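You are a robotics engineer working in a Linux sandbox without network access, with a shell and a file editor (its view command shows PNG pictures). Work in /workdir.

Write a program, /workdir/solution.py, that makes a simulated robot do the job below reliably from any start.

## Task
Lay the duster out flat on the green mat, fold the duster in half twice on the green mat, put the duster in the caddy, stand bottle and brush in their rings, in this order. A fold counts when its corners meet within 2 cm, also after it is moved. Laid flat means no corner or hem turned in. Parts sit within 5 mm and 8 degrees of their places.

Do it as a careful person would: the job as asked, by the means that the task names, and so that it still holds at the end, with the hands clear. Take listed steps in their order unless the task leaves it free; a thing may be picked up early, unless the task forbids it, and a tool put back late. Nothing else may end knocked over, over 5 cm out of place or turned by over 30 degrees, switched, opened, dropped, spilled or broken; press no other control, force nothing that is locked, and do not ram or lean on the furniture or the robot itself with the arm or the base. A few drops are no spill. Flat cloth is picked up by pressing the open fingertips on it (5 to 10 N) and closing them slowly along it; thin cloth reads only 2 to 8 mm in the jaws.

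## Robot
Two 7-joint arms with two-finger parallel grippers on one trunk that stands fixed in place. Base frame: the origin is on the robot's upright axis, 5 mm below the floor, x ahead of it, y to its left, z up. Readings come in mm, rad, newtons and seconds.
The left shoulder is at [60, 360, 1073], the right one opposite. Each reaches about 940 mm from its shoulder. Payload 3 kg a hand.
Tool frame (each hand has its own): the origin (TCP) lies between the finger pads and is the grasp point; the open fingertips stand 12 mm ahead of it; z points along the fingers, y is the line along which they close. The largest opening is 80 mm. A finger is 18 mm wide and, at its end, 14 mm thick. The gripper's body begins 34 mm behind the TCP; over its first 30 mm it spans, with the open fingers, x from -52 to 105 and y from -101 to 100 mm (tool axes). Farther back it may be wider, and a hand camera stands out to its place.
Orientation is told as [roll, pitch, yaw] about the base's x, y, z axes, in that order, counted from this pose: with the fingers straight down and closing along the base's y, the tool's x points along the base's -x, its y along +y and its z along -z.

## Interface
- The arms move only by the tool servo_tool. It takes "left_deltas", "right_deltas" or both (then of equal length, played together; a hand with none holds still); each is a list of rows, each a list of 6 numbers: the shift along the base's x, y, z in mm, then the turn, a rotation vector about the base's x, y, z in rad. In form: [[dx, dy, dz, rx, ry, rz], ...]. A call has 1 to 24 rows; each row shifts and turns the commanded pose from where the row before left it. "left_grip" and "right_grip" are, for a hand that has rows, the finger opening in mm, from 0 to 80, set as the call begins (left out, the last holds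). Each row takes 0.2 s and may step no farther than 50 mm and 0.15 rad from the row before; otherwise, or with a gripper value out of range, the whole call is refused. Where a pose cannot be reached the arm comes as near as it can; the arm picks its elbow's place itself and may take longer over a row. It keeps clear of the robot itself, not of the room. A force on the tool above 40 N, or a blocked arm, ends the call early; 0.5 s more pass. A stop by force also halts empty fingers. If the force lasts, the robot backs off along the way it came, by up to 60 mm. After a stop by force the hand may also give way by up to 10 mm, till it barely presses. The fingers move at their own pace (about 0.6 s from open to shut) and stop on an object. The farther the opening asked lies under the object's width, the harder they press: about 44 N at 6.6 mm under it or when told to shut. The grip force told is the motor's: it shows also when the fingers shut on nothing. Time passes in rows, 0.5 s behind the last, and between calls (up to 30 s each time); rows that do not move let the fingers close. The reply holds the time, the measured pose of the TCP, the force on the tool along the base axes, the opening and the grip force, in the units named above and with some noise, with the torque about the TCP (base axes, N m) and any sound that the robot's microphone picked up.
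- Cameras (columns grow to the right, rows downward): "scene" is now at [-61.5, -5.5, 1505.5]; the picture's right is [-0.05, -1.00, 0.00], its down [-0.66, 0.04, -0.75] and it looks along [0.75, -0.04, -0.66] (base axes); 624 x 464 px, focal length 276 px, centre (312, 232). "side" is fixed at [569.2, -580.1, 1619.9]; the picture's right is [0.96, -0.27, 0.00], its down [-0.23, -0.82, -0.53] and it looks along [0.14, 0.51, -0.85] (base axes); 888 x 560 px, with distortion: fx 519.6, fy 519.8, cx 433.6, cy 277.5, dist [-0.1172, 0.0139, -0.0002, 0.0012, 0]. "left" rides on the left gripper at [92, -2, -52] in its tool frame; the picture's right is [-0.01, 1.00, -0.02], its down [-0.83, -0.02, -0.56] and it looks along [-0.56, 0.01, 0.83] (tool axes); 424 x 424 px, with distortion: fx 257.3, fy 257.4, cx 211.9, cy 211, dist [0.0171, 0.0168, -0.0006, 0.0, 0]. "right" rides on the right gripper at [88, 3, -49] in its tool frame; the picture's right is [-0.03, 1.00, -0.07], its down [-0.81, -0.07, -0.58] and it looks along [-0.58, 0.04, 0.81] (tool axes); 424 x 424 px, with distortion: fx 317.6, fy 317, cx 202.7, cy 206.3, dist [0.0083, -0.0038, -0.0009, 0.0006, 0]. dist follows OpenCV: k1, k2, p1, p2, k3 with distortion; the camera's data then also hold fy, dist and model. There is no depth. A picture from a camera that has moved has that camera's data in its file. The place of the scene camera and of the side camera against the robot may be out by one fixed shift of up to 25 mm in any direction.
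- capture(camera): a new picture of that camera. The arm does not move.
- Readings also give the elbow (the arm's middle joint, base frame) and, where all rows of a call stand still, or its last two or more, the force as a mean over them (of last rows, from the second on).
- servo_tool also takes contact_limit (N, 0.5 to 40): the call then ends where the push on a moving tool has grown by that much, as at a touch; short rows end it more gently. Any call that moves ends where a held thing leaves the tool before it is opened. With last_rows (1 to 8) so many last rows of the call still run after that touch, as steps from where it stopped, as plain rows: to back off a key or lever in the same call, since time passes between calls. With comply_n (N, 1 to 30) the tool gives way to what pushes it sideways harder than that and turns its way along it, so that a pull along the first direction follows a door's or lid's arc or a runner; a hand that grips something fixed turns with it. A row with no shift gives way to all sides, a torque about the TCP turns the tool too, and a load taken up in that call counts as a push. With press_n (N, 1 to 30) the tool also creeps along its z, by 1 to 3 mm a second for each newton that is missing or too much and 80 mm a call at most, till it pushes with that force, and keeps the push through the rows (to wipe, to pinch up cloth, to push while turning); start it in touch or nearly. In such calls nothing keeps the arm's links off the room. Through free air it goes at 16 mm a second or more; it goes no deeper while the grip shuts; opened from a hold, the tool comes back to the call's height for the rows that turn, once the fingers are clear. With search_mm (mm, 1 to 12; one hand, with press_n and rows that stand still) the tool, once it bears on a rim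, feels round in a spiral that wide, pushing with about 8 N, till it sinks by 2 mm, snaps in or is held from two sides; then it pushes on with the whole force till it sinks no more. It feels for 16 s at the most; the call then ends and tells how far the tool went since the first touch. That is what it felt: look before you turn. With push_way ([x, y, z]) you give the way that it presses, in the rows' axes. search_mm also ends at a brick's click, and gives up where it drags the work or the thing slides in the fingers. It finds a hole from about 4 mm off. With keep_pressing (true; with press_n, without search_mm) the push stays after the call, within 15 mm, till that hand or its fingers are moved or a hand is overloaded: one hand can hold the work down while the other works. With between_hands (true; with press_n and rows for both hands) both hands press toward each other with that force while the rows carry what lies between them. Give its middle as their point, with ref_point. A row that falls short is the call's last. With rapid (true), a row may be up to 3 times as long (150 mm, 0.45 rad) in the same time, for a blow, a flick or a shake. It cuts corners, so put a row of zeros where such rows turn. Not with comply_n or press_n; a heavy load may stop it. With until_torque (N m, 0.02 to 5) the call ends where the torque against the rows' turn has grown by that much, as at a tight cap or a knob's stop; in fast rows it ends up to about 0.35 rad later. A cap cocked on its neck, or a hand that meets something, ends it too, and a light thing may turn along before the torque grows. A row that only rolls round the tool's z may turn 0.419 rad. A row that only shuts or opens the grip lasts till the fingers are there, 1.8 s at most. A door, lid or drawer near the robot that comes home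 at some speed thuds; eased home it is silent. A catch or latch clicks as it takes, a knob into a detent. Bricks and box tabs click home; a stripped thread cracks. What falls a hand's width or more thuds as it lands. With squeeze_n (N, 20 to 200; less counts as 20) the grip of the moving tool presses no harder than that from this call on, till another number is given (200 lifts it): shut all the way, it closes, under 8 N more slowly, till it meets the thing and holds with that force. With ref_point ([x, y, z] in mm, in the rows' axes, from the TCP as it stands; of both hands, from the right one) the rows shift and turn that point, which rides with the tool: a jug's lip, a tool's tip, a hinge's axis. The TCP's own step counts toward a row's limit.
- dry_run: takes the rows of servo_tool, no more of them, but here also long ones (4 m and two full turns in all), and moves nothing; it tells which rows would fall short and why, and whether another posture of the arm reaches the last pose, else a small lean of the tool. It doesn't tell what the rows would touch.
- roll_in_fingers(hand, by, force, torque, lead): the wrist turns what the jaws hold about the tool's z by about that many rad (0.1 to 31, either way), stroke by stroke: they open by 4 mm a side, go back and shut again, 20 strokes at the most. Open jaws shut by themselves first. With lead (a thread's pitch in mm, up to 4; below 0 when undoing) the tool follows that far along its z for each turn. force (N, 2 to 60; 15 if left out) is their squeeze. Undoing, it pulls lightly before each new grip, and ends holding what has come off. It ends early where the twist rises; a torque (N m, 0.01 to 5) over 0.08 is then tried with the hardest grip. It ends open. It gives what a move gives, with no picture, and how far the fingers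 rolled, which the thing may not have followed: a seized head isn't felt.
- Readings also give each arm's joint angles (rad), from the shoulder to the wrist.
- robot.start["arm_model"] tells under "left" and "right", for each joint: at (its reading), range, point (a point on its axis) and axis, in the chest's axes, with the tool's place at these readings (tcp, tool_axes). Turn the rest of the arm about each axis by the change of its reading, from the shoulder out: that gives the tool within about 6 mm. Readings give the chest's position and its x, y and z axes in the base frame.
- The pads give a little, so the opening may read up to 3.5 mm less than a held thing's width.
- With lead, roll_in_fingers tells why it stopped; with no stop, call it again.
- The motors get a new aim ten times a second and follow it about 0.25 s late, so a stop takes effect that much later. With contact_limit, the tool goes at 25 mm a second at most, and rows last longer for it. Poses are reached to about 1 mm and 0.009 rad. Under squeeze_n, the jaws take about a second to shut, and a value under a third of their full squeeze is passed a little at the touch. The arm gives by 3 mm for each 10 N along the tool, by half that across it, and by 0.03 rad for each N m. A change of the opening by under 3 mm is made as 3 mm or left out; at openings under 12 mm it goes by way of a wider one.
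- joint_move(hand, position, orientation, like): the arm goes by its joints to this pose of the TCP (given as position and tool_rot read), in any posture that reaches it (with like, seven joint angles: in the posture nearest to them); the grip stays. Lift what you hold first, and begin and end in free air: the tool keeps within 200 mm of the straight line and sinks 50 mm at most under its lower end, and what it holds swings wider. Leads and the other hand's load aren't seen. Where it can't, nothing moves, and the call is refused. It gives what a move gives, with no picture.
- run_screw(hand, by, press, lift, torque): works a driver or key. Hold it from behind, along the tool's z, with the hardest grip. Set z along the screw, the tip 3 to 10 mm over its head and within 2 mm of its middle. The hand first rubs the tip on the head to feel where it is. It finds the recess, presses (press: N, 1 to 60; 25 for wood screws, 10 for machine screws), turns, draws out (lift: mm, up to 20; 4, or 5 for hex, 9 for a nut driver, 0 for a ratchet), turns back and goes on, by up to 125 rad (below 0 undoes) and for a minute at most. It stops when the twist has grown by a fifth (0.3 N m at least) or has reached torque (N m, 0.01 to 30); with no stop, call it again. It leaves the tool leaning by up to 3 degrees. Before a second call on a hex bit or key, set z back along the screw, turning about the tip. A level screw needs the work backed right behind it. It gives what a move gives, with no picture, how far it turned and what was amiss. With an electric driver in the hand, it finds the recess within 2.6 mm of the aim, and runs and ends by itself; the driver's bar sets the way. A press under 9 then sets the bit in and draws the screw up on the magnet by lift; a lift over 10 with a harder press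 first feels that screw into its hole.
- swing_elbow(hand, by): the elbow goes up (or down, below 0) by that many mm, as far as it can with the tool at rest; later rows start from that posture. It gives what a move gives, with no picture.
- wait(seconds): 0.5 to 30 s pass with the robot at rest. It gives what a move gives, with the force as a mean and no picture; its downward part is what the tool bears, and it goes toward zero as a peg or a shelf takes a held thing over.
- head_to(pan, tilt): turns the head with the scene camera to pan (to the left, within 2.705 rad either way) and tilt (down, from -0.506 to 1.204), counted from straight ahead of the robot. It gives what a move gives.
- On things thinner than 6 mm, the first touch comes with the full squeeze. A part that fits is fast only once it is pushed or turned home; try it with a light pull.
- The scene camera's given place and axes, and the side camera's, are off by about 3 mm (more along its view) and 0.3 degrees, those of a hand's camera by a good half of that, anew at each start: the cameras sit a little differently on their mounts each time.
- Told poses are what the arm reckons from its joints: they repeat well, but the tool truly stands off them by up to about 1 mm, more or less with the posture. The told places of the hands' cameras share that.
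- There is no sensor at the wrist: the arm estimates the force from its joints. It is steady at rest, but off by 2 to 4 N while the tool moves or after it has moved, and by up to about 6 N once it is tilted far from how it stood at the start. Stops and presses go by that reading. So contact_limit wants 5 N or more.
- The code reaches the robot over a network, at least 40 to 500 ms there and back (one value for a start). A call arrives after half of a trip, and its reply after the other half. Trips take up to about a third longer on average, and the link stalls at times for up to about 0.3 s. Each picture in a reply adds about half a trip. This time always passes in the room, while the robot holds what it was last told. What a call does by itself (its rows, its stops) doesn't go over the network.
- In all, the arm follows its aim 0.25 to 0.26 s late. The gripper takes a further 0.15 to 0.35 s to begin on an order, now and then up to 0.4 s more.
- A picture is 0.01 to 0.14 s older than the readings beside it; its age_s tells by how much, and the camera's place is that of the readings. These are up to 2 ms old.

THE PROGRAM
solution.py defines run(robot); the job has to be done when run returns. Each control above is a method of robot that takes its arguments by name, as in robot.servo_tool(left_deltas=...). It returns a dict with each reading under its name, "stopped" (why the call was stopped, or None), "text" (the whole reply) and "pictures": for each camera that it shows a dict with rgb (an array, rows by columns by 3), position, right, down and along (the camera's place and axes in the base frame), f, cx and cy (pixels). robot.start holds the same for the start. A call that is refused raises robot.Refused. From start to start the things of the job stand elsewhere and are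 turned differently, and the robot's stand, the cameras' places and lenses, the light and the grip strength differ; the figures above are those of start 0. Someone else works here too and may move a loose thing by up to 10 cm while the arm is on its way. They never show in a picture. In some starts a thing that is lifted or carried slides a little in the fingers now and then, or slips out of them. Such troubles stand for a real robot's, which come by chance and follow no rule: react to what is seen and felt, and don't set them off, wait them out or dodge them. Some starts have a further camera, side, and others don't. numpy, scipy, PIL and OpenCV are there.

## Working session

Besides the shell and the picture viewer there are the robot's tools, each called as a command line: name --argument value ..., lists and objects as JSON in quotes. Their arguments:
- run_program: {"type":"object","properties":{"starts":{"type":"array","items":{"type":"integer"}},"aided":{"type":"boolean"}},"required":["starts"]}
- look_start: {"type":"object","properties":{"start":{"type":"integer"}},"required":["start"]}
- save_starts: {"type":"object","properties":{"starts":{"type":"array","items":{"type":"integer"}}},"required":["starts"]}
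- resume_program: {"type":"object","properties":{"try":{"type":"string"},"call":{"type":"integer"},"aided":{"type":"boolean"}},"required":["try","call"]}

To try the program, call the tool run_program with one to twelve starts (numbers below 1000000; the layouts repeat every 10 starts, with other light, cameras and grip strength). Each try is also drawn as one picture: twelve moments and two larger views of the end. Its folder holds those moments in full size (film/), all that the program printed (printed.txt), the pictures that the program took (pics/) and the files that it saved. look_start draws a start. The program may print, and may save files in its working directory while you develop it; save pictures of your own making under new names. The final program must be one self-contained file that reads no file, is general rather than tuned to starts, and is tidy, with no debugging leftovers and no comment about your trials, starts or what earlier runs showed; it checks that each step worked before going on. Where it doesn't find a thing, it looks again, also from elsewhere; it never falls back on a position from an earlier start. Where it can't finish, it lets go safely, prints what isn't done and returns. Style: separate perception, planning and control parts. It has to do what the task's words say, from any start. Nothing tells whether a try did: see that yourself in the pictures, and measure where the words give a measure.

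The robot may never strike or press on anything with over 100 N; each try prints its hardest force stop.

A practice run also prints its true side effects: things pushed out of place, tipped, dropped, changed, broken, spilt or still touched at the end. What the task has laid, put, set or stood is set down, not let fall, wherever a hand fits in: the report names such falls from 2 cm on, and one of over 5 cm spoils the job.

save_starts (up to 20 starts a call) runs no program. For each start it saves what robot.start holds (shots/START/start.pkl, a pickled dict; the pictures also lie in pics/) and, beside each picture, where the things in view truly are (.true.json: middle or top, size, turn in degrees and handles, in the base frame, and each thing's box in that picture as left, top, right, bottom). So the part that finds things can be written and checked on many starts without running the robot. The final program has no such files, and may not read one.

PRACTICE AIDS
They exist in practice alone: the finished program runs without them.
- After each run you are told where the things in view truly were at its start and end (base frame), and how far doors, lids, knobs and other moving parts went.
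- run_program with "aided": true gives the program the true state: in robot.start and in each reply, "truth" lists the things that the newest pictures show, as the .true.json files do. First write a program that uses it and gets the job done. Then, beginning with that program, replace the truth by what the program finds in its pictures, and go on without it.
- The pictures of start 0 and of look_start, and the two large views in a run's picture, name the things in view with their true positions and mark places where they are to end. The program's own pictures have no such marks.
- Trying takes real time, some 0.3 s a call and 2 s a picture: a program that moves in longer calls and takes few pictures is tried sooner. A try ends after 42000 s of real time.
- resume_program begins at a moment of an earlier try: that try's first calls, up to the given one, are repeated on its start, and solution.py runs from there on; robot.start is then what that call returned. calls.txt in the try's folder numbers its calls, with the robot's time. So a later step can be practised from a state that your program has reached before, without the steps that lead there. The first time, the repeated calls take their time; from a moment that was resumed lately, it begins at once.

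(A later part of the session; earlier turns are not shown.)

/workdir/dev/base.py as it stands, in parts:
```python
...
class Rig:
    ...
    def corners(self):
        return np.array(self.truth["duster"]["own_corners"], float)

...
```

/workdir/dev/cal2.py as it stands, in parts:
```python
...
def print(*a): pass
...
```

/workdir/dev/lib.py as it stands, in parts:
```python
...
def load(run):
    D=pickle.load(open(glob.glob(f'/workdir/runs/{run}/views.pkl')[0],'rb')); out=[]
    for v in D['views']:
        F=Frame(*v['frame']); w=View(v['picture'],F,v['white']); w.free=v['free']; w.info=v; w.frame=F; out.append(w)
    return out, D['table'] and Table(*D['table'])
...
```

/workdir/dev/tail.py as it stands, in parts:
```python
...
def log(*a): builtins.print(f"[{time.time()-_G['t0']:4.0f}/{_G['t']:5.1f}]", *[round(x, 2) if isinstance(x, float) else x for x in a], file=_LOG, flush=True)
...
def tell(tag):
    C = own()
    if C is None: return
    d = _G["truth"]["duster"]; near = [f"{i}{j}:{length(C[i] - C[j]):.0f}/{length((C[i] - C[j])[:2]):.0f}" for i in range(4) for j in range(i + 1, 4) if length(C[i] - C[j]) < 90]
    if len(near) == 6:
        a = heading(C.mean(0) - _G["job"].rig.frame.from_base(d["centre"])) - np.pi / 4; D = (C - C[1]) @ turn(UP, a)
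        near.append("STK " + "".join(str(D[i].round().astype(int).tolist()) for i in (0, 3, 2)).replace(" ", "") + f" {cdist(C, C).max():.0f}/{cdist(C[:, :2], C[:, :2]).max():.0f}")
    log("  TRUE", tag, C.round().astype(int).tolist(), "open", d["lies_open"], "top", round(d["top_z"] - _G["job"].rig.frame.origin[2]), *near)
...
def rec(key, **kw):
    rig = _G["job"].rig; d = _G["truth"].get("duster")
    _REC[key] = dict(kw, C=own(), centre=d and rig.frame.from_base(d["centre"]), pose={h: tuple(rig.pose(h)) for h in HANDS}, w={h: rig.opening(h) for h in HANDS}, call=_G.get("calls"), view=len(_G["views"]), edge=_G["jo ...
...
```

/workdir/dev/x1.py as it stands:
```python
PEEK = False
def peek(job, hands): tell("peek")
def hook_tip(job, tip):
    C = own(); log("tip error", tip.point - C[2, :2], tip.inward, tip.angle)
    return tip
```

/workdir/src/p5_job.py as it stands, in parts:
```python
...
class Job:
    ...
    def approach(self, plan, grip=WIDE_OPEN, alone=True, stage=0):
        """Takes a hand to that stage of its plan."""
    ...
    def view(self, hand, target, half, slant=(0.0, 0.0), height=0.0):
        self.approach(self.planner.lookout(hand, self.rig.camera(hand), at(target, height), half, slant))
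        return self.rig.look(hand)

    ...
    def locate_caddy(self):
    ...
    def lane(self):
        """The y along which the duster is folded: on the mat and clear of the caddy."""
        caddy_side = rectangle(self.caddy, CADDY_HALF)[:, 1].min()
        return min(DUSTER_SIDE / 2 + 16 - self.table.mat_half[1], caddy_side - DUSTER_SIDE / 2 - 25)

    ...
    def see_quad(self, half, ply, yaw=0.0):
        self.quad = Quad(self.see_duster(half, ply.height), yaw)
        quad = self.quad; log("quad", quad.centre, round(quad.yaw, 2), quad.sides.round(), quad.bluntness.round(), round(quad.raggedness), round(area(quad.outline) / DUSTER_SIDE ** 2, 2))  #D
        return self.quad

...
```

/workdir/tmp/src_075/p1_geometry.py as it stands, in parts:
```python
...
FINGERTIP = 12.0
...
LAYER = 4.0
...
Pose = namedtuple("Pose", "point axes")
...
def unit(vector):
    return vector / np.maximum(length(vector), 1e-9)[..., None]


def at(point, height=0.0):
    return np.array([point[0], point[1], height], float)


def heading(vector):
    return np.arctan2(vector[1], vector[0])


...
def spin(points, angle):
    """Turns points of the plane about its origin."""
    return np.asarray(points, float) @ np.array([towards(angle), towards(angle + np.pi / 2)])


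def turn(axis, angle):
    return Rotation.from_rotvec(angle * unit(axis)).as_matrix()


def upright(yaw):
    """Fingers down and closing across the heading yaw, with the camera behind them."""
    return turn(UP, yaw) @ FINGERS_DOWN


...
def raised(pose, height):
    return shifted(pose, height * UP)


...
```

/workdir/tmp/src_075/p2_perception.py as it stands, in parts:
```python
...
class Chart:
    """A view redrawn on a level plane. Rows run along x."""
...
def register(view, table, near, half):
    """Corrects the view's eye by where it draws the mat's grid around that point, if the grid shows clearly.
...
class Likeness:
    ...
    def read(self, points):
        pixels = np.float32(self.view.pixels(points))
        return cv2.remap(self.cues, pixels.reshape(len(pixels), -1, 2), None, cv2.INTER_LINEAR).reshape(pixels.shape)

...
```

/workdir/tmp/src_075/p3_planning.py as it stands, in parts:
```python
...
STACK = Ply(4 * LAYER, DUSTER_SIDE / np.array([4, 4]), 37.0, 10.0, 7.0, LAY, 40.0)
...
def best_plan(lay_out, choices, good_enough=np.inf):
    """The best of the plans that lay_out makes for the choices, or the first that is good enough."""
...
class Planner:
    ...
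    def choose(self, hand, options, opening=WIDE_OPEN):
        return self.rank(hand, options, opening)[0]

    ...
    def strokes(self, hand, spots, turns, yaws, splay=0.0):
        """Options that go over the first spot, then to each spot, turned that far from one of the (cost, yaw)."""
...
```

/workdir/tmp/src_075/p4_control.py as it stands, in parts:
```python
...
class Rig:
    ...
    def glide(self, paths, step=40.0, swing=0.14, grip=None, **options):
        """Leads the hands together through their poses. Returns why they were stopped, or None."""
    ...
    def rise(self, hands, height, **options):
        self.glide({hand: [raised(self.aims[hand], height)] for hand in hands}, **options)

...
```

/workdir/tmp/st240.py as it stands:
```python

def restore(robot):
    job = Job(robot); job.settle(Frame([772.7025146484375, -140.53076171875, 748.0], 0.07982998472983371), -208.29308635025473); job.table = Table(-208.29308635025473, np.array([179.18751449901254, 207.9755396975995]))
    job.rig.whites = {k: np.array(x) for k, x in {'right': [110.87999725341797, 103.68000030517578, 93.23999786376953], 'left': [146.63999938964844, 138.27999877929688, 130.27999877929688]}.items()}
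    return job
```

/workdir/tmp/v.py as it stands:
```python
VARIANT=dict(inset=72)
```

View /workdir/tmp/a.png

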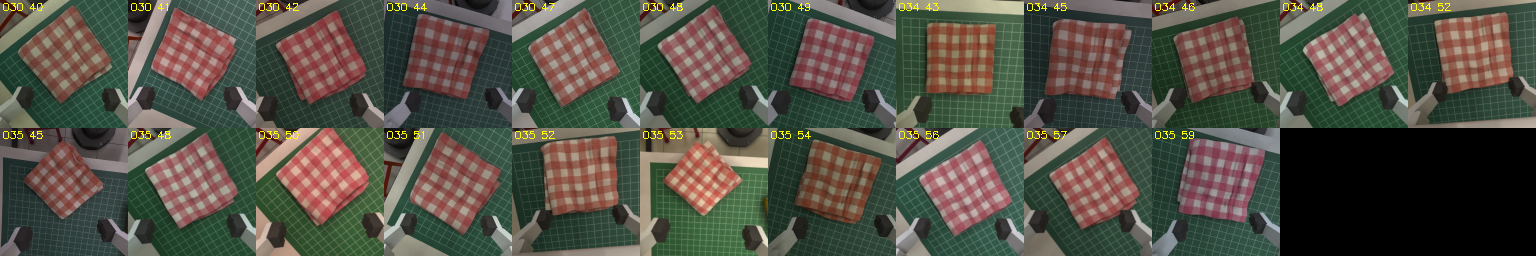

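```bash
cd /workdir; sed -n 1,135p src/p2_perception.py; sed -n 340,465p src/p2_perception.py; grep -n -A22 "def touching" src/p3_planning.py
```

```text
# ----------------------------------------------------------------------------------------------------------------
# Perception
# ----------------------------------------------------------------------------------------------------------------

def table_white(rgb):
    """The colour that the pale table top has in this picture."""
    pixels = cv2.blur(np.float32(rgb), (5, 5)).reshape(-1, 3)
    pixels = pixels[pixels.max(axis=1) <= max(248, pixels.max(axis=1).min())]
    paleness = pixels.min(axis=1)
    return np.median(pixels[paleness >= np.percentile(paleness, 75)], axis=0) + 4


def colours(rgb, white):
    """Redness, yellowness and light, as log ratios against the table top."""
    red, green, blue = np.log((rgb + 4) / white).transpose(2, 0, 1)
    return red - green, green - blue, (red + green) / 2


class View:
    """A picture with its camera. Blockers are point clouds whose hulls hide the scene."""

    def __init__(self, picture, frame, white, blockers=()):
        self.picture, self.white = picture, white
        self.eye = frame.from_base(picture["position"])
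        self.axes = frame.axes.T @ np.c_[picture["right"], picture["down"], picture["along"]]
        self.rgb = cv2.GaussianBlur(np.float32(picture["rgb"]), (0, 0), 0.6)
        self.free = np.ones(self.rgb.shape[:2], np.uint8)
        for points in blockers:
            cv2.fillConvexPoly(self.free, cv2.convexHull(np.int32(self.pixels(points))), 0)

    def pixels(self, points):
        picture = self.picture
        local = (points - self.eye) @ self.axes
        depth = np.maximum(local[..., 2], 1.0)
        x, y = local[..., 0] / depth, local[..., 1] / depth
        k1, k2, p1, p2, k3 = picture.get("dist", np.zeros(5))
        r2 = np.minimum(x * x + y * y, 3.0)
        scale = 1 + r2 * (k1 + r2 * (k2 + r2 * k3))
        column = x * scale + 2 * p1 * x * y + p2 * (r2 + 2 * x * x)
        row = y * scale + 2 * p2 * x * y + p1 * (r2 + 2 * y * y)
        return np.stack([picture["f"] * column + picture["cx"],
                         picture.get("fy", picture["f"]) * row + picture["cy"]], axis=-1).clip(-5000, 5000)


class Chart:
    """A view redrawn on a level plane. Rows run along x."""

    def __init__(self, view, centre, half, height, cell=1.0):
        self.view, self.height, self.cell = view, height, cell
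        self.corner = np.asarray(centre, float)[:2] - half
        xs, ys = (np.arange(0, 2 * h, cell) for h in np.broadcast_to(half, 2))
        self.grid = self.corner + np.stack(np.meshgrid(xs, ys, indexing="ij"), axis=-1)
        pixels = np.float32(view.pixels(np.dstack([self.grid, np.full(self.grid.shape[:2], height)])))
        self.seen = cv2.remap(view.free, pixels, None, cv2.INTER_NEAREST) > 0
        rgb = cv2.remap(view.rgb, pixels, None, cv2.INTER_LINEAR, borderMode=cv2.BORDER_REPLICATE)
        self.rgb = rgb  #D
        self.redness, self.yellowness, self.light = colours(rgb, view.white)

    def mask(self, colour):
        red, yellow = self.redness, self.yellowness
        return self.seen & {
            "green": (red < -0.16) & (yellow > 0.3 * red - 0.03),
            "yellow": (yellow > 0.36) & (yellow > 1.8 * red) & (red > -0.16),
            "red": (red > 0.2) & (yellow < 0.55 * red + 0.05),
            "blue": (red < -0.25) & (yellow < -0.15),
            "wood": (red > 0.05) & (yellow > 0.03) & (red + yellow > 0.2) & (yellow < 0.8),
        }[colour]

    def morph(self, mask, operation, radius):
        size = 2 * max(1, round(radius / self.cell)) + 1
        disc = cv2.getStructuringElement(cv2.MORPH_ELLIPSE, (size, size))
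        return cv2.morphologyEx(np.uint8(mask), operation, disc) > 0

    def outlines(self, mask, least_area):
        """Outer borders of the mask's patches, the largest first."""
        contours = cv2.findContours(np.uint8(mask), cv2.RETR_EXTERNAL, cv2.CHAIN_APPROX_NONE)[0]
        borders = [self.corner + self.cell * contour[:, 0, ::-1] for contour in contours]
        return sorted((border for border in borders if area(border) >= least_area), key=area, reverse=True)

    def inside(self, polygon):
        cells = np.int32(np.round((polygon - self.corner) / self.cell))[:, ::-1]
        return cv2.fillPoly(np.zeros(self.seen.shape, np.uint8), [np.ascontiguousarray(cells)], 1) > 0

    def sample(self, layer, points):
        return map_coordinates(np.float32(layer), np.moveaxis((points - self.corner) / self.cell, -1, 0), order=1)

    def in_sight(self, points):
        """Which of the points lie clear of the picture's border and of the fingers."""
        return self.sample(self.morph(np.pad(self.seen[1:-1, 1:-1], 1), cv2.MORPH_ERODE, 3), points) > 0.5

    def scale(self, height):
        """How much larger than life the chart draws what lies at that height."""
        return (self.view.eye[2] - self.height) / (self.view.eye[2] - height)

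    def drawn(self, points, height):
        """Where the chart draws points that lie at that height."""
        return self.view.eye[:2] + (points - self.view.eye[:2]) * self.scale(height)


def area(polygon):
    return cv2.contourArea(np.float32(polygon))


def bounding_box(points):
    """The tightest rectangle: its place, turned by 45 degrees at most, and its half sizes."""
    (x, y), _, degrees = cv2.minAreaRect(np.float32(points))
    yaw = wrap(np.radians(degrees), np.pi / 2)
    return Place(np.array([x, y]), yaw), np.ptp(spin(points, -yaw), axis=0) / 2


def rectangle(place, half):
    return place.centre + spin(np.array([[-1, 1], [1, 1], [1, -1], [-1, -1]]) * half, place.yaw)


def spot_patch(view, colour, centre, half, height, least_area):
    """The middle of the largest patch of that colour, or None."""
    chart = Chart(view, centre, half, height, cell=3.0)
    borders = chart.outlines(chart.morph(chart.mask(colour), cv2.MORPH_CLOSE, 6), least_area)
    return bounding_box(borders[0])[0].centre if borders else None


def mat_height(views, centre):
    """The height at which two views draw the mat alike."""
    def mismatch(height, layer, cell):
        first, second = (Chart(view, centre, 240.0, height, cell) for view in views)
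        mat = first.morph(first.mask("green") | second.mask("green"), cv2.MORPH_DILATE, 4)
        shared = mat & first.seen & second.seen
        if shared.sum() < 200:
            return np.inf
        difference = (getattr(first, layer) - getattr(second, layer))[shared]
        return np.abs(difference - np.median(difference)).mean()

    rough = min(np.arange(-120.0, 121.0, 6.0), key=lambda height: mismatch(height, "redness", 4.0))
    return min(rough + np.arange(-8.0, 8.1, 0.5), key=lambda height: mismatch(height, "light", 2.0))

    outside = (np.abs(spin(stance.foot[:2] - caddy.centre, -caddy.yaw)) > CADDY_HALF).any()
    return outside and stance.axis[2] > 0.95 and stance.foot[2] < 16


def duster_mask(chart, table):
    """The red checks, and the pale ones between them. Beyond the table, deeper reds belong to other things."""
    red, on_table = chart.mask("red"), chart.grid[..., 0] > table.edge + 5
    if (red & on_table).any():
        depth = chart.redness - chart.light
        foreign = depth > np.percentile(depth[red & on_table], 92) + 0.2
        red &= on_table | ~chart.morph(foreign, cv2.MORPH_DILATE, 2)
    red = chart.morph(red, cv2.MORPH_OPEN, 2) & (chart.grid[..., 0] > table.edge - 60)
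    on_mat = (np.abs(chart.grid - chart.drawn(np.zeros(2), 0.0)) < table.mat_half * chart.scale(0.0) - 7).all(axis=2)
    pale = on_mat & chart.seen & ~chart.mask("green") & ~chart.morph(chart.mask("yellow"), cv2.MORPH_DILATE, 4)
    pale = chart.morph(pale, cv2.MORPH_OPEN, 3) & chart.morph(red, cv2.MORPH_DILATE, 24)
    return chart.morph(red | pale, cv2.MORPH_CLOSE, 15)


def find_duster(views, table, near, half, height):
    """The outline on which all the views agree, a point to each mm, or None."""
    charts = [Chart(view, near, half, height) for view in views]
    masks = [duster_mask(chart, table) for chart in charts]
    agreed = np.all([mask | ~chart.seen for mask, chart in zip(masks, charts)], axis=0) & np.any(masks, axis=0)
    borders = charts[0].outlines(agreed, 6000)
    show(charts, borders[:1])  #D
    return resampled(np.vstack([borders[0][::3], borders[0][:1]]), 1.0) if borders else None


def find_corner(view, table, near, side, height):
    """The far corner on that side of cloth that high, if it shows close to that point, or else the point."""
    chart, outward = Chart(view, near, 80.0, 0.0, cell=0.5), np.array([1.0, side])
    points = chart.grid[duster_mask(chart, table) & chart.seen & (length(chart.grid - near) < 48)]
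    if not len(points):
        return near
    tip = points[(points @ outward).argmax()]
    foot = (points[length(points - tip) < 2.25 * height] * outward).max(axis=0) * outward
    top = view.eye[:2] + (foot - view.eye[:2]) / chart.scale(1.5 * height)
    corner = np.minimum(foot * outward, top * outward) * outward
    show([chart], [corner + box_points(np.arange(-3, 4), np.arange(-3, 4), [0])[:, :2] / 2], "c")  #D
    return corner if length(tip - near) < 45 and chart.in_sight(tip[None])[0] else near


def middle(outline):
    moments = cv2.moments(np.float32(outline))
    return np.array([moments["m10"], moments["m01"]]) / moments["m00"]


def near_hem(outline, y):
    """The outline's least x around that y."""
    aside = np.abs(outline[:, 1] - y)
    return outline[aside < aside.min() + 14, 0].min()


def side_hem(outline, x, side):
    """The y of the outline's left (side 1) or right (side -1) border around that x."""
    return -side * near_hem(outline[:, ::-1] * (-side, 1), x)


def find_tips(outline, arm=22):
    """The pointed places of an outline."""
    before, after = (np.roll(outline, shift, axis=0) - outline for shift in (arm, -arm))
    angles = np.arccos(((before * after).sum(axis=1) / (length(before) * length(after))).clip(-1, 1))
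    sharpest = np.min([np.roll(angles, shift) for shift in range(-arm, arm + 1)], axis=0)
    tips = [Tip(outline[k], unit(before[k] + after[k]), angles[k])
            for k in np.flatnonzero((angles == sharpest) & (angles < 2.8))]
    return [tip for tip in tips
            if cv2.pointPolygonTest(np.float32(outline), tuple(tip.point + 6 * tip.inward), False) > 0]


def four_tips(outline):
    """The corners of the largest quadrilateral in the outline: near left, far left, far right, near right.

    A duster that lies askew is taken to be turned anticlockwise.
    """
    hull = cv2.convexHull(np.float32(outline[::2]))[:, 0].astype(float)
    spans = hull - hull[:, None]
    areas = np.einsum("ijx,ikx->ijk", spin(spans, np.pi / 2), spans)
    first, third = np.unravel_index(np.ptp(areas, axis=2).argmax(), areas.shape[:2])
    points = hull[[first, areas[first, third].argmax(), third, areas[first, third].argmin()]]
    return min((np.roll(points, k, axis=0) for k in range(4)), key=lambda corners: abs(square_yaw(corners) - 0.4))


def square_yaw(corners):
    sides = np.roll(corners, -1, axis=0) - corners
    return heading(sum(spin(side, k * np.pi / 2) for k, side in enumerate(sides)))


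class Quad:
    """Four straight sides fitted to an outline that is turned by about yaw.

    Before that turn, the corners run near left, far left, far right, near right, and a strip lies along y.
    """

    def __init__(self, outline, yaw=0.0):
        self.outline = outline
        box, half = bounding_box(spin(outline, -yaw))
        self.corners = np.roll(spin(rectangle(box, half), yaw), -1 if half[0] > 1.6 * half[1] else 0, axis=0)
        for _ in range(2):
            lines = [self.fit_side(start, end) for start, end in zip(self.corners, np.roll(self.corners, -1, axis=0))]
            self.corners = np.array([crossing(lines[k - 1], lines[k]) for k in range(4)])
        self.sides = length(np.roll(self.corners, -1, axis=0) - self.corners)
        self.centre, self.yaw = self.corners.mean(axis=0), square_yaw(self.corners)
        self.bluntness = cdist(self.corners, outline).min(axis=1)
        self.raggedness = np.abs([off_line(outline, line) for line in lines]).min(axis=0).max()

    def fit_side(self, start, end):
        line = start, unit(end - start)
        share = (self.outline - start) @ line[1] / max(length(end - start), 1.0)
        close = (np.abs(share - 0.5) < 0.4) & (np.abs(off_line(self.outline, line)) < 45)
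        return fit_line(self.outline[close]) if close.sum() > 20 else line


def lies_flat(quad, table, slack):
    """Whether the outline is the whole square, but for that share. A pale corner does not show beside the mat."""
    unseen = length((np.abs(quad.corners) - table.mat_half + 7).clip(0))
    diagonals = length(quad.corners[:2] - quad.corners[2:])
    return (min(quad.sides.min() / DUSTER_SIDE, area(quad.outline) / DUSTER_SIDE ** 2) > 1 - slack
            and np.ptp(diagonals) < 28 and (quad.bluntness < (unseen + 7).clip(14, 24)).all() and quad.raggedness < 17)


def overhanging_centre(quad, half):
    """The middle of a pack of those half sizes whose second corner droops over the table's edge."""
    shape = rectangle(Place(np.zeros(2), quad.yaw), half)
    x, y = (quad.corners - shape)[shape[:, 0] > -40].mean(axis=0)
    tip = near_hem(quad.outline, quad.corners[1, 1] - 10) - DROOP
    return np.array([0.4 * x + 0.6 * (tip - shape[1, 0]) if shape[1, 0] < -100 else x, y])
303:    def touching(self, hand, point, yaw, splay):
304-        """The pose whose shut fingertips rest on the cloth at that spot, the wrist leaning to the left by splay."""
305-        axes = self.arms[hand].leaned(at(point, LAYER + FINGERTIP), turn(AHEAD, -splay) @ upright(yaw))
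306-        return Pose(at(point, LAYER + np.abs(axes[2, :2]) @ (9, 14)) - FINGERTIP * axes[:, 2], axes)
307-
308-    def strokes(self, hand, spots, turns, yaws, splay=0.0):
309-        """Options that go over the first spot, then to each spot, turned that far from one of the (cost, yaw)."""
310-        options = []
311-        for cost, yaw in yaws:
312-            poses = [self.touching(hand, spot, yaw + angle, splay) for spot, angle in zip(spots, turns)]
313-            twist = abs(wrap(yaw + np.mean(turns) - self.arms[hand].bearing(spots[0])))
314-            lean = max(1 + pose.axes[2, 2] for pose in poses)
315-            options.append((cost + 0.05 * twist + lean, [raised(poses[0], 80)] + poses))
316-        return options
317-
318-    def stroke_pair(self, spots, turns):
319-        """Both hands stroke along their spots with shut fingers, the wrists leaning apart."""
320-        yaws = [(0.0, yaw) for yaw in COMPASS]
321-        return self.choose_pair({hand: self.strokes(hand, spots[hand], turns, yaws, SIDE[hand] * SPLAY)
322-                                 for hand in HANDS}, 0.0)
323-
324-    def tug(self, tip, goal, inward, insets):
325-        """Shut fingers press on the cloth that far within the tip, and draw the tip to the goal, facing that way."""
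```

```bash
cd /workdir; cat > dev/x15.py <<'E'
def relief0(views, centre, half):
    heights, mismatches = np.arange(0.0, 55.0, 2.0), []
    for height in heights:
        first, second = (Chart(view, centre, half, height, 2.0) for view in views)
        mismatches.append(cv2.blur(np.where(first.seen & second.seen, np.abs(first.redness - second.redness), 0.1), (15, 15)))
    return first.grid, heights[np.argmin(mismatches, axis=0)]
def _run(robot):
    self = restore(robot); rig = self.rig; self.locate_caddy(); V = VARIANT
    self.duster = np.array([-90.0, self.lane()])
    def look():
        quad = self.see_quad(125, STACK)
        views = [register(self.view("right", quad.centre, 130, (0, s)), self.table, quad.centre, 190.0) for s in (-0.25, 0.25)]
        grid, H = relief0(views, quad.centre, 75.0); log("relief\n", H[::-6, ::-6].astype(int)); return quad, H[37:68, 8:68].max()
    quad, top = look(); log(V)
    for height in V["heights"]:
        out = unit(quad.corners[2] - quad.centre)
        spots = np.linspace(quad.centre + V.get("start", -25) * out, quad.corners[2] + V.get("end", 20) * out, 5)
        yaws = [(0, heading(out)), (0, heading(out) + np.pi)]
        plan = self.planner.choose("right", [(k, [raised(p, height - LAYER) for p in ps]) for k, ps in self.planner.strokes("right", spots, np.zeros(5), yaws)], V.get("grip", 0))
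        self.approach(plan, grip=V.get("grip", 0))
        for pose in plan.poses[1:]:
            rig.glide({"right": [pose]}, step=8); rig.look("right"); log(rig.reading["right_ft_force"]); tell("brush")
        rig.rise(["right"], 80)
        quad, top = look()
        if _G["truth"]["duster"]["top_z"] - rig.frame.origin[2] < 33: break
E
cat > dev/v15.py <<'E'
import sys,pickle,glob,numpy as np,cv2
rows=[]
for r in sys.argv[1:]:
    d=glob.glob(f'/workdir/runs/{r}_*')[0]; W=[v for v in pickle.load(open(d+'/views.pkl','rb'))['views'] if v['camera']=='right'][1:]
    for k in range(0,len(W)-8,8): rows.append(np.hstack([cv2.resize(W[k+i]['picture']['rgb'],(190,190),interpolation=cv2.INTER_AREA) for i in (0,3,4,5,6,7,8)]))
    print(r,*[l[12:].strip() if "{'" in l else '\n   '+l[l.index('top'):].split()[1]+' '+l[l.find('STK'):].strip() for l in open(d+'/log.txt') if "{'" in l or 'TRUE v' in l])
cv2.imwrite('/workdir/tmp/a.png',np.vstack(rows)[...,::-1])
E
sed -i 's/748.0\]/745.5]/' tmp/st240.py; cat tmp/st240.py; echo 'VARIANT=dict(heights=[26,20])' > tmp/v.py; python dev/build.py dev/x1.py tmp/st240.py tmp/v.py dev/x15.py
```

```text
def restore(robot):
    job = Job(robot); job.settle(Frame([772.7025146484375, -140.53076171875, 745.5], 0.07982998472983371), -208.29308635025473); job.table = Table(-208.29308635025473, np.array([179.18751449901254, 207.9755396975995]))
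    job.rig.whites = {k: np.array(x) for k, x in {'right': [110.87999725341797, 103.68000030517578, 93.23999786376953], 'left': [146.63999938964844, 138.27999877929688, 130.27999877929688]}.items()}
    return job
2010 lines
```

resume_program --try "075_start240" --call 168 --aided true

```text
start 240: the program ran to its end; ended at 451 s after 55 calls; force stops 0; side effects: none; picture: runs/079_start240/film.png
truly, at the start (base frame, mm): duster middle [757.0, -393.0, 763.0], its own corners [[747.0, -414.0, 747.0], [868.0, -434.0, 748.0], [732.0, -291.0, 749.0], [609.0, -460.0, 749.0]], 36% lying open; green mat top [772.0, -140.0, 745.0], turned -85.0 degrees; caddy top [666.0, 158.0, 749.0], turned -84.0 degrees; caddy middle [706.0, 162.0, 765.0], turned -84.0 degrees; shelf cleaner bottle middle [794.0, 369.0, 816.0], turned -98.0 degrees; round shelf brush middle [667.0, 312.0, 793.0], turned -75.0 degrees
truly, at the end (base frame, mm): duster middle [847.0, -354.0, 758.0], its own corners [[932.0, -296.0, 752.0], [920.0, -302.0, 748.0], [930.0, -297.0, 759.0], [940.0, -312.0, 757.0]], 24% lying open; green mat top [772.0, -140.0, 745.0], turned -85.0 degrees; caddy top [666.0, 158.0, 749.0], turned -84.0 degrees; caddy middle [706.0, 162.0, 765.0], turned -84.0 degrees; shelf cleaner bottle middle [794.0, 369.0, 816.0], turned -98.0 degrees; round shelf brush middle [667.0, 312.0, 793.0], turned -75.0 degrees
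```

```bash
cd /workdir; python dev/v15.py 079; grep -v "TRUE\|quad" runs/079_start240/log.txt | cut -c1-150 | head -50
```

```text
079 
   44 STK [10,8,4][21,-4,10][8,7,12] 24/22 {'heights': [26, 20]} 
   40 STK [10,8,4][21,-5,9][8,7,11] 23/21 
   40 STK [10,8,4][21,-5,9][8,7,11] 23/21 
   40 STK [10,9,4][22,-5,9][9,7,11] 24/22 
   40 STK [10,9,4][22,-5,9][9,7,11] 24/22
[ 101/395.3] caddy [-41.2 307. ] 0.02
[ 111/408.1] relief
 [[24 24 30 30 30 30 30  0 32 52 14 14 48]
 [24 24 30 28 30 30 30 30 32 20 14 16 18]
 [28 28 28 26 26  8 42 32 32 14 14 16 16]
 [28 28 26 22 12 54 44 38 34 18 14 14 14]
 [26 26 24 22 12 48 46 38 36 26 14 14 14]
 [28 26 24 22 26 44 44 40 38 36 26 16 12]
 [28 26 24 22 24 44 40 40 40 38 32 14 12]
 [28 26 24 22 22 22 40 40 40 40 32  0 12]
 [28 26 24 22 22 22 22 22 22 24 30  0  0]
 [30 28 26 24 22 22 22 22 22 22 26 28 28]
 [34 34 26 26 24 24 24 24 24 24 28 28 28]
 [34 34 28 26 24 24 24 24 24 26 28 28 28]
 [34 34 26 24 22 22 22 24 24 24 26 28 28]]
[ 111/408.1] {'heights': [26, 20]}
[ 117/412.9] [-1.0, 0.1, 1.6]
[ 125/414.7] [-1.9, -1.0, -0.1]
[ 131/416.5] [-2.3, 0.0, 0.0]
[ 138/418.2] [0.1, -1.6, 0.6]
[ 145/420.0] [-0.4, 0.2, 1.3]
[ 156/429.3] relief
 [[54 30 30 30 28 26 24 24 26 28 50 34 34]
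 [28 28 30 30 26 24 24 24 26 30 34 34 34]
 [28 28 28 26 24 22 22 22 32 36 34 34 24]
 [28 28 26 24 22 22 22 22 40 42 40 26 20]
 [28 28 26 24 24 22 22 20 40 42 40 26 20]
 [26 26 26 24 24 24 22 20 20 40 36 20 16]
 [24 24 26 26 26 24 22 22 20 22 32  0 14]
 [26 24 24 26 26 24 24 22 22 22 32  0 18]
 [26 26 26 26 26 24 24 24 22 26 30 24 22]
 [28 26 26 26 24 24 24 24 24 28 30 30 30]
 [26 26 26 24 24 24 26 26 26 30 30 30 30]
 [26 24 24 22 24 26 26 28 28 30 30 30 30]
 [40 20 54 54 22 26 26 28 30 32 28 28 30]]
[ 160/434.2] [-0.5, -1.2, 1.4]
[ 166/436.0] [-0.8, 0.5, 1.9]
[ 172/437.7] [-0.3, -1.3, 0.1]
[ 178/439.4] [-0.9, -0.5, 1.8]
[ 185/441.2] [-2.4, 0.2, 1.6]
[ 194/450.5] relief
 [[28 28 28 30 28 28 24 24 26 54 54 32 34]
 [28 28 28 30 28 26 24 24 26 30 54 34 50]
 [28 28 28 28 24 22 22 22 32 36 34 38 54]
 [28 28 28 24 24 22 22 22 40 42 40 38 24]
 [28 28 28 24 24 24 22 22 40 40 40 38 24]
 [28 28 26 26 26 24 24 22 20 38 38 34 18]
 [26 26 26 26 28 26 24 22 22 22 34 36  0]
 [26 26 26 26 28 26 26 24 22 22 34 26 18]
 [28 26 26 26 26 26 24 24 24 24 32 28 54]
```

View /workdir/tmp/a.png

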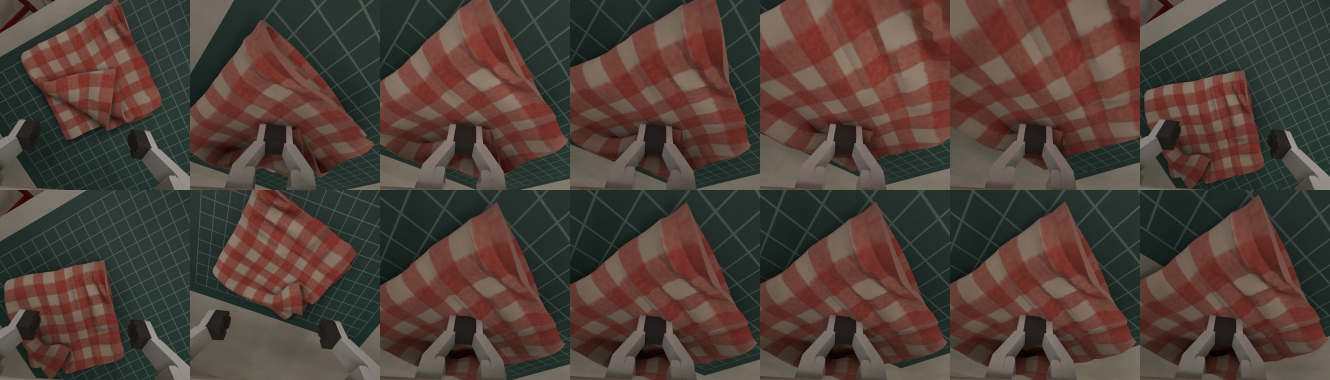

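```bash
cd /workdir; python - <<'E'
s=open('dev/x15.py').read()
a=s.index('    for height in V'); b=s.index('        self.approach(plan, grip')
s=s[:a]+'''    for _ in range(V.get("n", 1)):
        out = unit(quad.corners[2] - quad.centre); opts = []
        for half in (0, np.pi):
            axes = turn(at(spin(out, np.pi / 2)), -V["lean"]) @ upright(heading(out) + half + V.get("roll", 0))
            ps = [Pose(at(quad.centre + d * out, z + np.abs(axes[2, :2]) @ (9, 14)) - FINGERTIP * axes[:, 2], axes) for d, z in V["path"]]
            opts.append((0, [raised(ps[0], 80)] + ps))
        plan = best_plan(lambda hand: self.planner.choose(hand, opts, V.get("grip", 0)), ["right"]); log(plan.score, plan.poses[0].axes)
'''+s[b:]
open('dev/x15.py','w').write(s)
E
echo 'VARIANT=dict(lean=0.8,path=[(-35,25),(25,25),(55,42),(95,55),(150,55)],n=2)' > tmp/v.py; python dev/build.py dev/x1.py tmp/st240.py tmp/v.py dev/x15.py
```

```text
2012 lines
```

resume_program --try "075_start240" --call 168 --aided true

```text
start 240: the program ran to its end; ended at 468 s after 51 calls; force stops 0; side effects: none; picture: runs/080_start240/film.png
truly, at the start (base frame, mm): duster middle [757.0, -393.0, 763.0], its own corners [[747.0, -414.0, 747.0], [868.0, -434.0, 748.0], [732.0, -291.0, 749.0], [609.0, -460.0, 749.0]], 36% lying open; green mat top [772.0, -140.0, 745.0], turned -85.0 degrees; caddy top [666.0, 158.0, 749.0], turned -84.0 degrees; caddy middle [706.0, 162.0, 765.0], turned -84.0 degrees; shelf cleaner bottle middle [794.0, 369.0, 816.0], turned -98.0 degrees; round shelf brush middle [667.0, 312.0, 793.0], turned -75.0 degrees
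truly, at the end (base frame, mm): duster middle [696.0, -179.0, 757.0], its own corners [[765.0, -101.0, 753.0], [755.0, -109.0, 748.0], [763.0, -102.0, 759.0], [776.0, -114.0, 757.0]], 25% lying open; green mat top [772.0, -140.0, 745.0], turned -85.0 degrees; caddy top [666.0, 158.0, 749.0], turned -84.0 degrees; caddy middle [706.0, 162.0, 765.0], turned -84.0 degrees; shelf cleaner bottle middle [794.0, 369.0, 816.0], turned -98.0 degrees; round shelf brush middle [667.0, 312.0, 793.0], turned -75.0 degrees
```

```bash
cd /workdir; python dev/v15.py 080; tail -16 runs/080_start240/log.txt | cut -c1-150
```

```text
080 
   44 STK [10,8,4][21,-4,10][8,7,12] 24/22 {'lean': 0.8, 'path': [(-35, 25), (25, 25), (55, 42), (95, 55), (150, 55)], 'n': 2} 
   42 STK [10,8,5][21,-6,9][8,7,11] 23/22 
   42 STK [10,8,5][21,-6,9][8,7,11] 23/22
[  71/462.5] quad [-80.8 -33. ] -0.03 [169. 160. 153. 159.] [ 9. 12.  2.  8.] 9 0.25
[  75/468.2] relief
 [[22 22 30 30 32 30 28 26 30 38 46 54 54]
 [24 22 30 30 30 30 30 26 28 42 44 34 34]
 [28 28 30 28 30 30 28 26 26 26 42 30 26]
 [28 28 28 26 28 28 28 28 24 24 32 28 24]
 [26 26 26 26 28 28 28 28 26 26 28 28 22]
 [26 26 26 24 26 28 28 26 26 28 28 30 28]
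 [26 26 26 26 28 26 26 26 26 28 28 30 30]
 [26 26 26 26 28 26 26 26 26 28 30 30 30]
 [26 26 24 26 26 26 26 26 26 26 30 30 30]
 [26 26 26 26 26 26 26 26 26 28 30 30 28]
 [32 26 26 26 26 24 24 26 26 28 32 30 28]
 [34 32 28 26 24 24 24 26 26 28 30 30 28]
 [34 30 28 24 24 22 24 24 26 26 28 30 26]]
[  75/468.2] END calls 51
```

View /workdir/tmp/a.png

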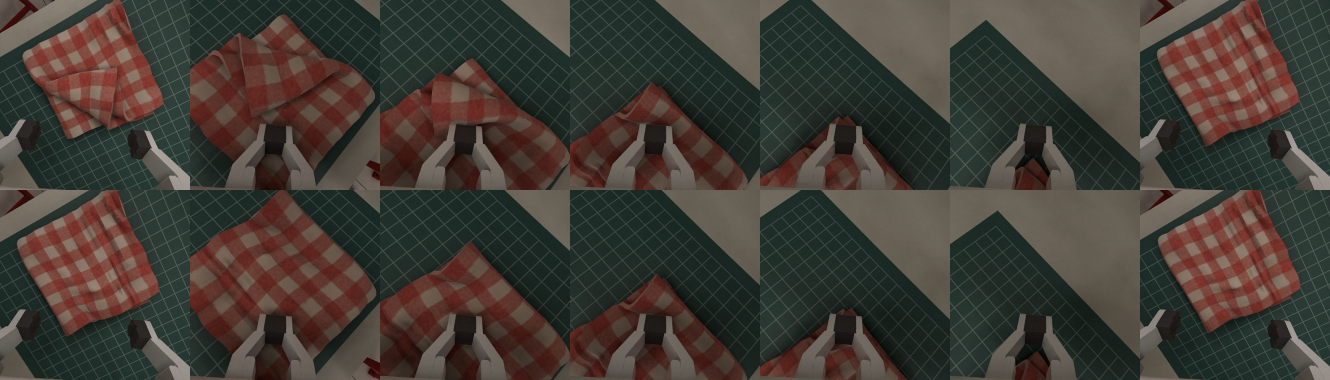

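```bash
cd /workdir; echo 'VARIANT=dict(lean=0.8,path=[(-35,25),(25,25),(55,40),(85,34),(150,34)],n=1)' > tmp/v.py; python dev/build.py dev/x1.py tmp/st240.py tmp/v.py dev/x15.py; for r in 051_start149 052_start155 056_start170 056_start176 062_start193; do python - <<E
import pickle
print('$r', pickle.load(open('/workdir/runs/$r/rec.pkl','rb'))['fold2']['call'])
E
done; for r in 054_start208 059_start210; do grep -n capture runs/$r/calls.txt | awk -F'[: ]' '{printf "%s ",$2}'; echo; grep head_to runs/$r/calls.txt | sed -n 4p; done
```

```text
2012 lines
051_start149 167
052_start155 241
056_start170 189
056_start176 283
062_start193 142
4 5 7 10 18 19 21 24 26 28 38 46 56 64 72 82 84 94 102 103 109 111 119 126 132 134 143 146 148 150 152 160 166 169 171 173 175 178 181 183 193 195 197 199 201 204 206 208 210 212 215 217 226 228 230 233 235 
145 351.6 s head_to
4 5 7 9 18 19 21 24 26 28 38 46 55 63 71 79 87 99 107 120 128 141 149 152 162 171 172 178 181 184 192 200 208 210 216 218 227 235 238 240 242 249 255 258 260 262 264 267 270 272 282 284 286 288 290 293 295 297 299 301 304 306 315 317 319 321 323 
237 552.5 s head_to
```

resume_program --try "075_start240" --call 168 --aided true

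```text
start 240: the program ran to its end; ended at 439 s after 33 calls; force stops 0; side effects: none; picture: runs/081_start240/film.png
truly, at the start (base frame, mm): duster middle [757.0, -393.0, 763.0], its own corners [[747.0, -414.0, 747.0], [868.0, -434.0, 748.0], [732.0, -291.0, 749.0], [609.0, -460.0, 749.0]], 36% lying open; green mat top [772.0, -140.0, 745.0], turned -85.0 degrees; caddy top [666.0, 158.0, 749.0], turned -84.0 degrees; caddy middle [706.0, 162.0, 765.0], turned -84.0 degrees; shelf cleaner bottle middle [794.0, 369.0, 816.0], turned -98.0 degrees; round shelf brush middle [667.0, 312.0, 793.0], turned -75.0 degrees
truly, at the end (base frame, mm): duster middle [696.0, -179.0, 757.0], its own corners [[765.0, -101.0, 753.0], [755.0, -109.0, 748.0], [763.0, -102.0, 759.0], [776.0, -114.0, 757.0]], 25% lying open; green mat top [772.0, -140.0, 745.0], turned -85.0 degrees; caddy top [666.0, 158.0, 749.0], turned -84.0 degrees; caddy middle [706.0, 162.0, 765.0], turned -84.0 degrees; shelf cleaner bottle middle [794.0, 369.0, 816.0], turned -98.0 degrees; round shelf brush middle [667.0, 312.0, 793.0], turned -75.0 degrees
```

```bash
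cd /workdir; python dev/v15.py 081; tail -15 runs/081_start240/log.txt | cut -c1-150 | head -8; python - <<'E'
import pickle,cv2,numpy as np
cv2.imwrite('/workdir/tmp/a.png',np.hstack([pickle.load(open(f'/workdir/runs/{r}_start240/views.pkl','rb'))['views'][k]['picture']['rgb'][30:380,30:380] for r in ('080','081') for k in (-3,-2)])[...,::-1])
E
```

```text
081 
   44 STK [10,8,4][21,-4,10][8,7,12] 24/22 {'lean': 0.8, 'path': [(-35, 25), (25, 25), (55, 40), (85, 34), (150, 34)], 'n': 1} 
   40 STK [10,8,5][21,-6,9][8,7,11] 23/22
[  54/438.4] relief
 [[24 24 30 32 32 30 28 26 26 40 40 54 54]
 [24 24 30 30 32 30 30 26 26 36 40 32 28]
 [28 28 30 28 30 30 28 26 26 26 38 30 28]
 [28 28 28 26 28 30 28 28 26 26 30 28 28]
 [28 28 26 26 28 28 28 28 26 26 28 30 28]
 [26 28 26 26 28 28 28 28 28 28 30 30 30]
 [26 28 26 26 28 28 26 26 26 28 30 30 30]
```

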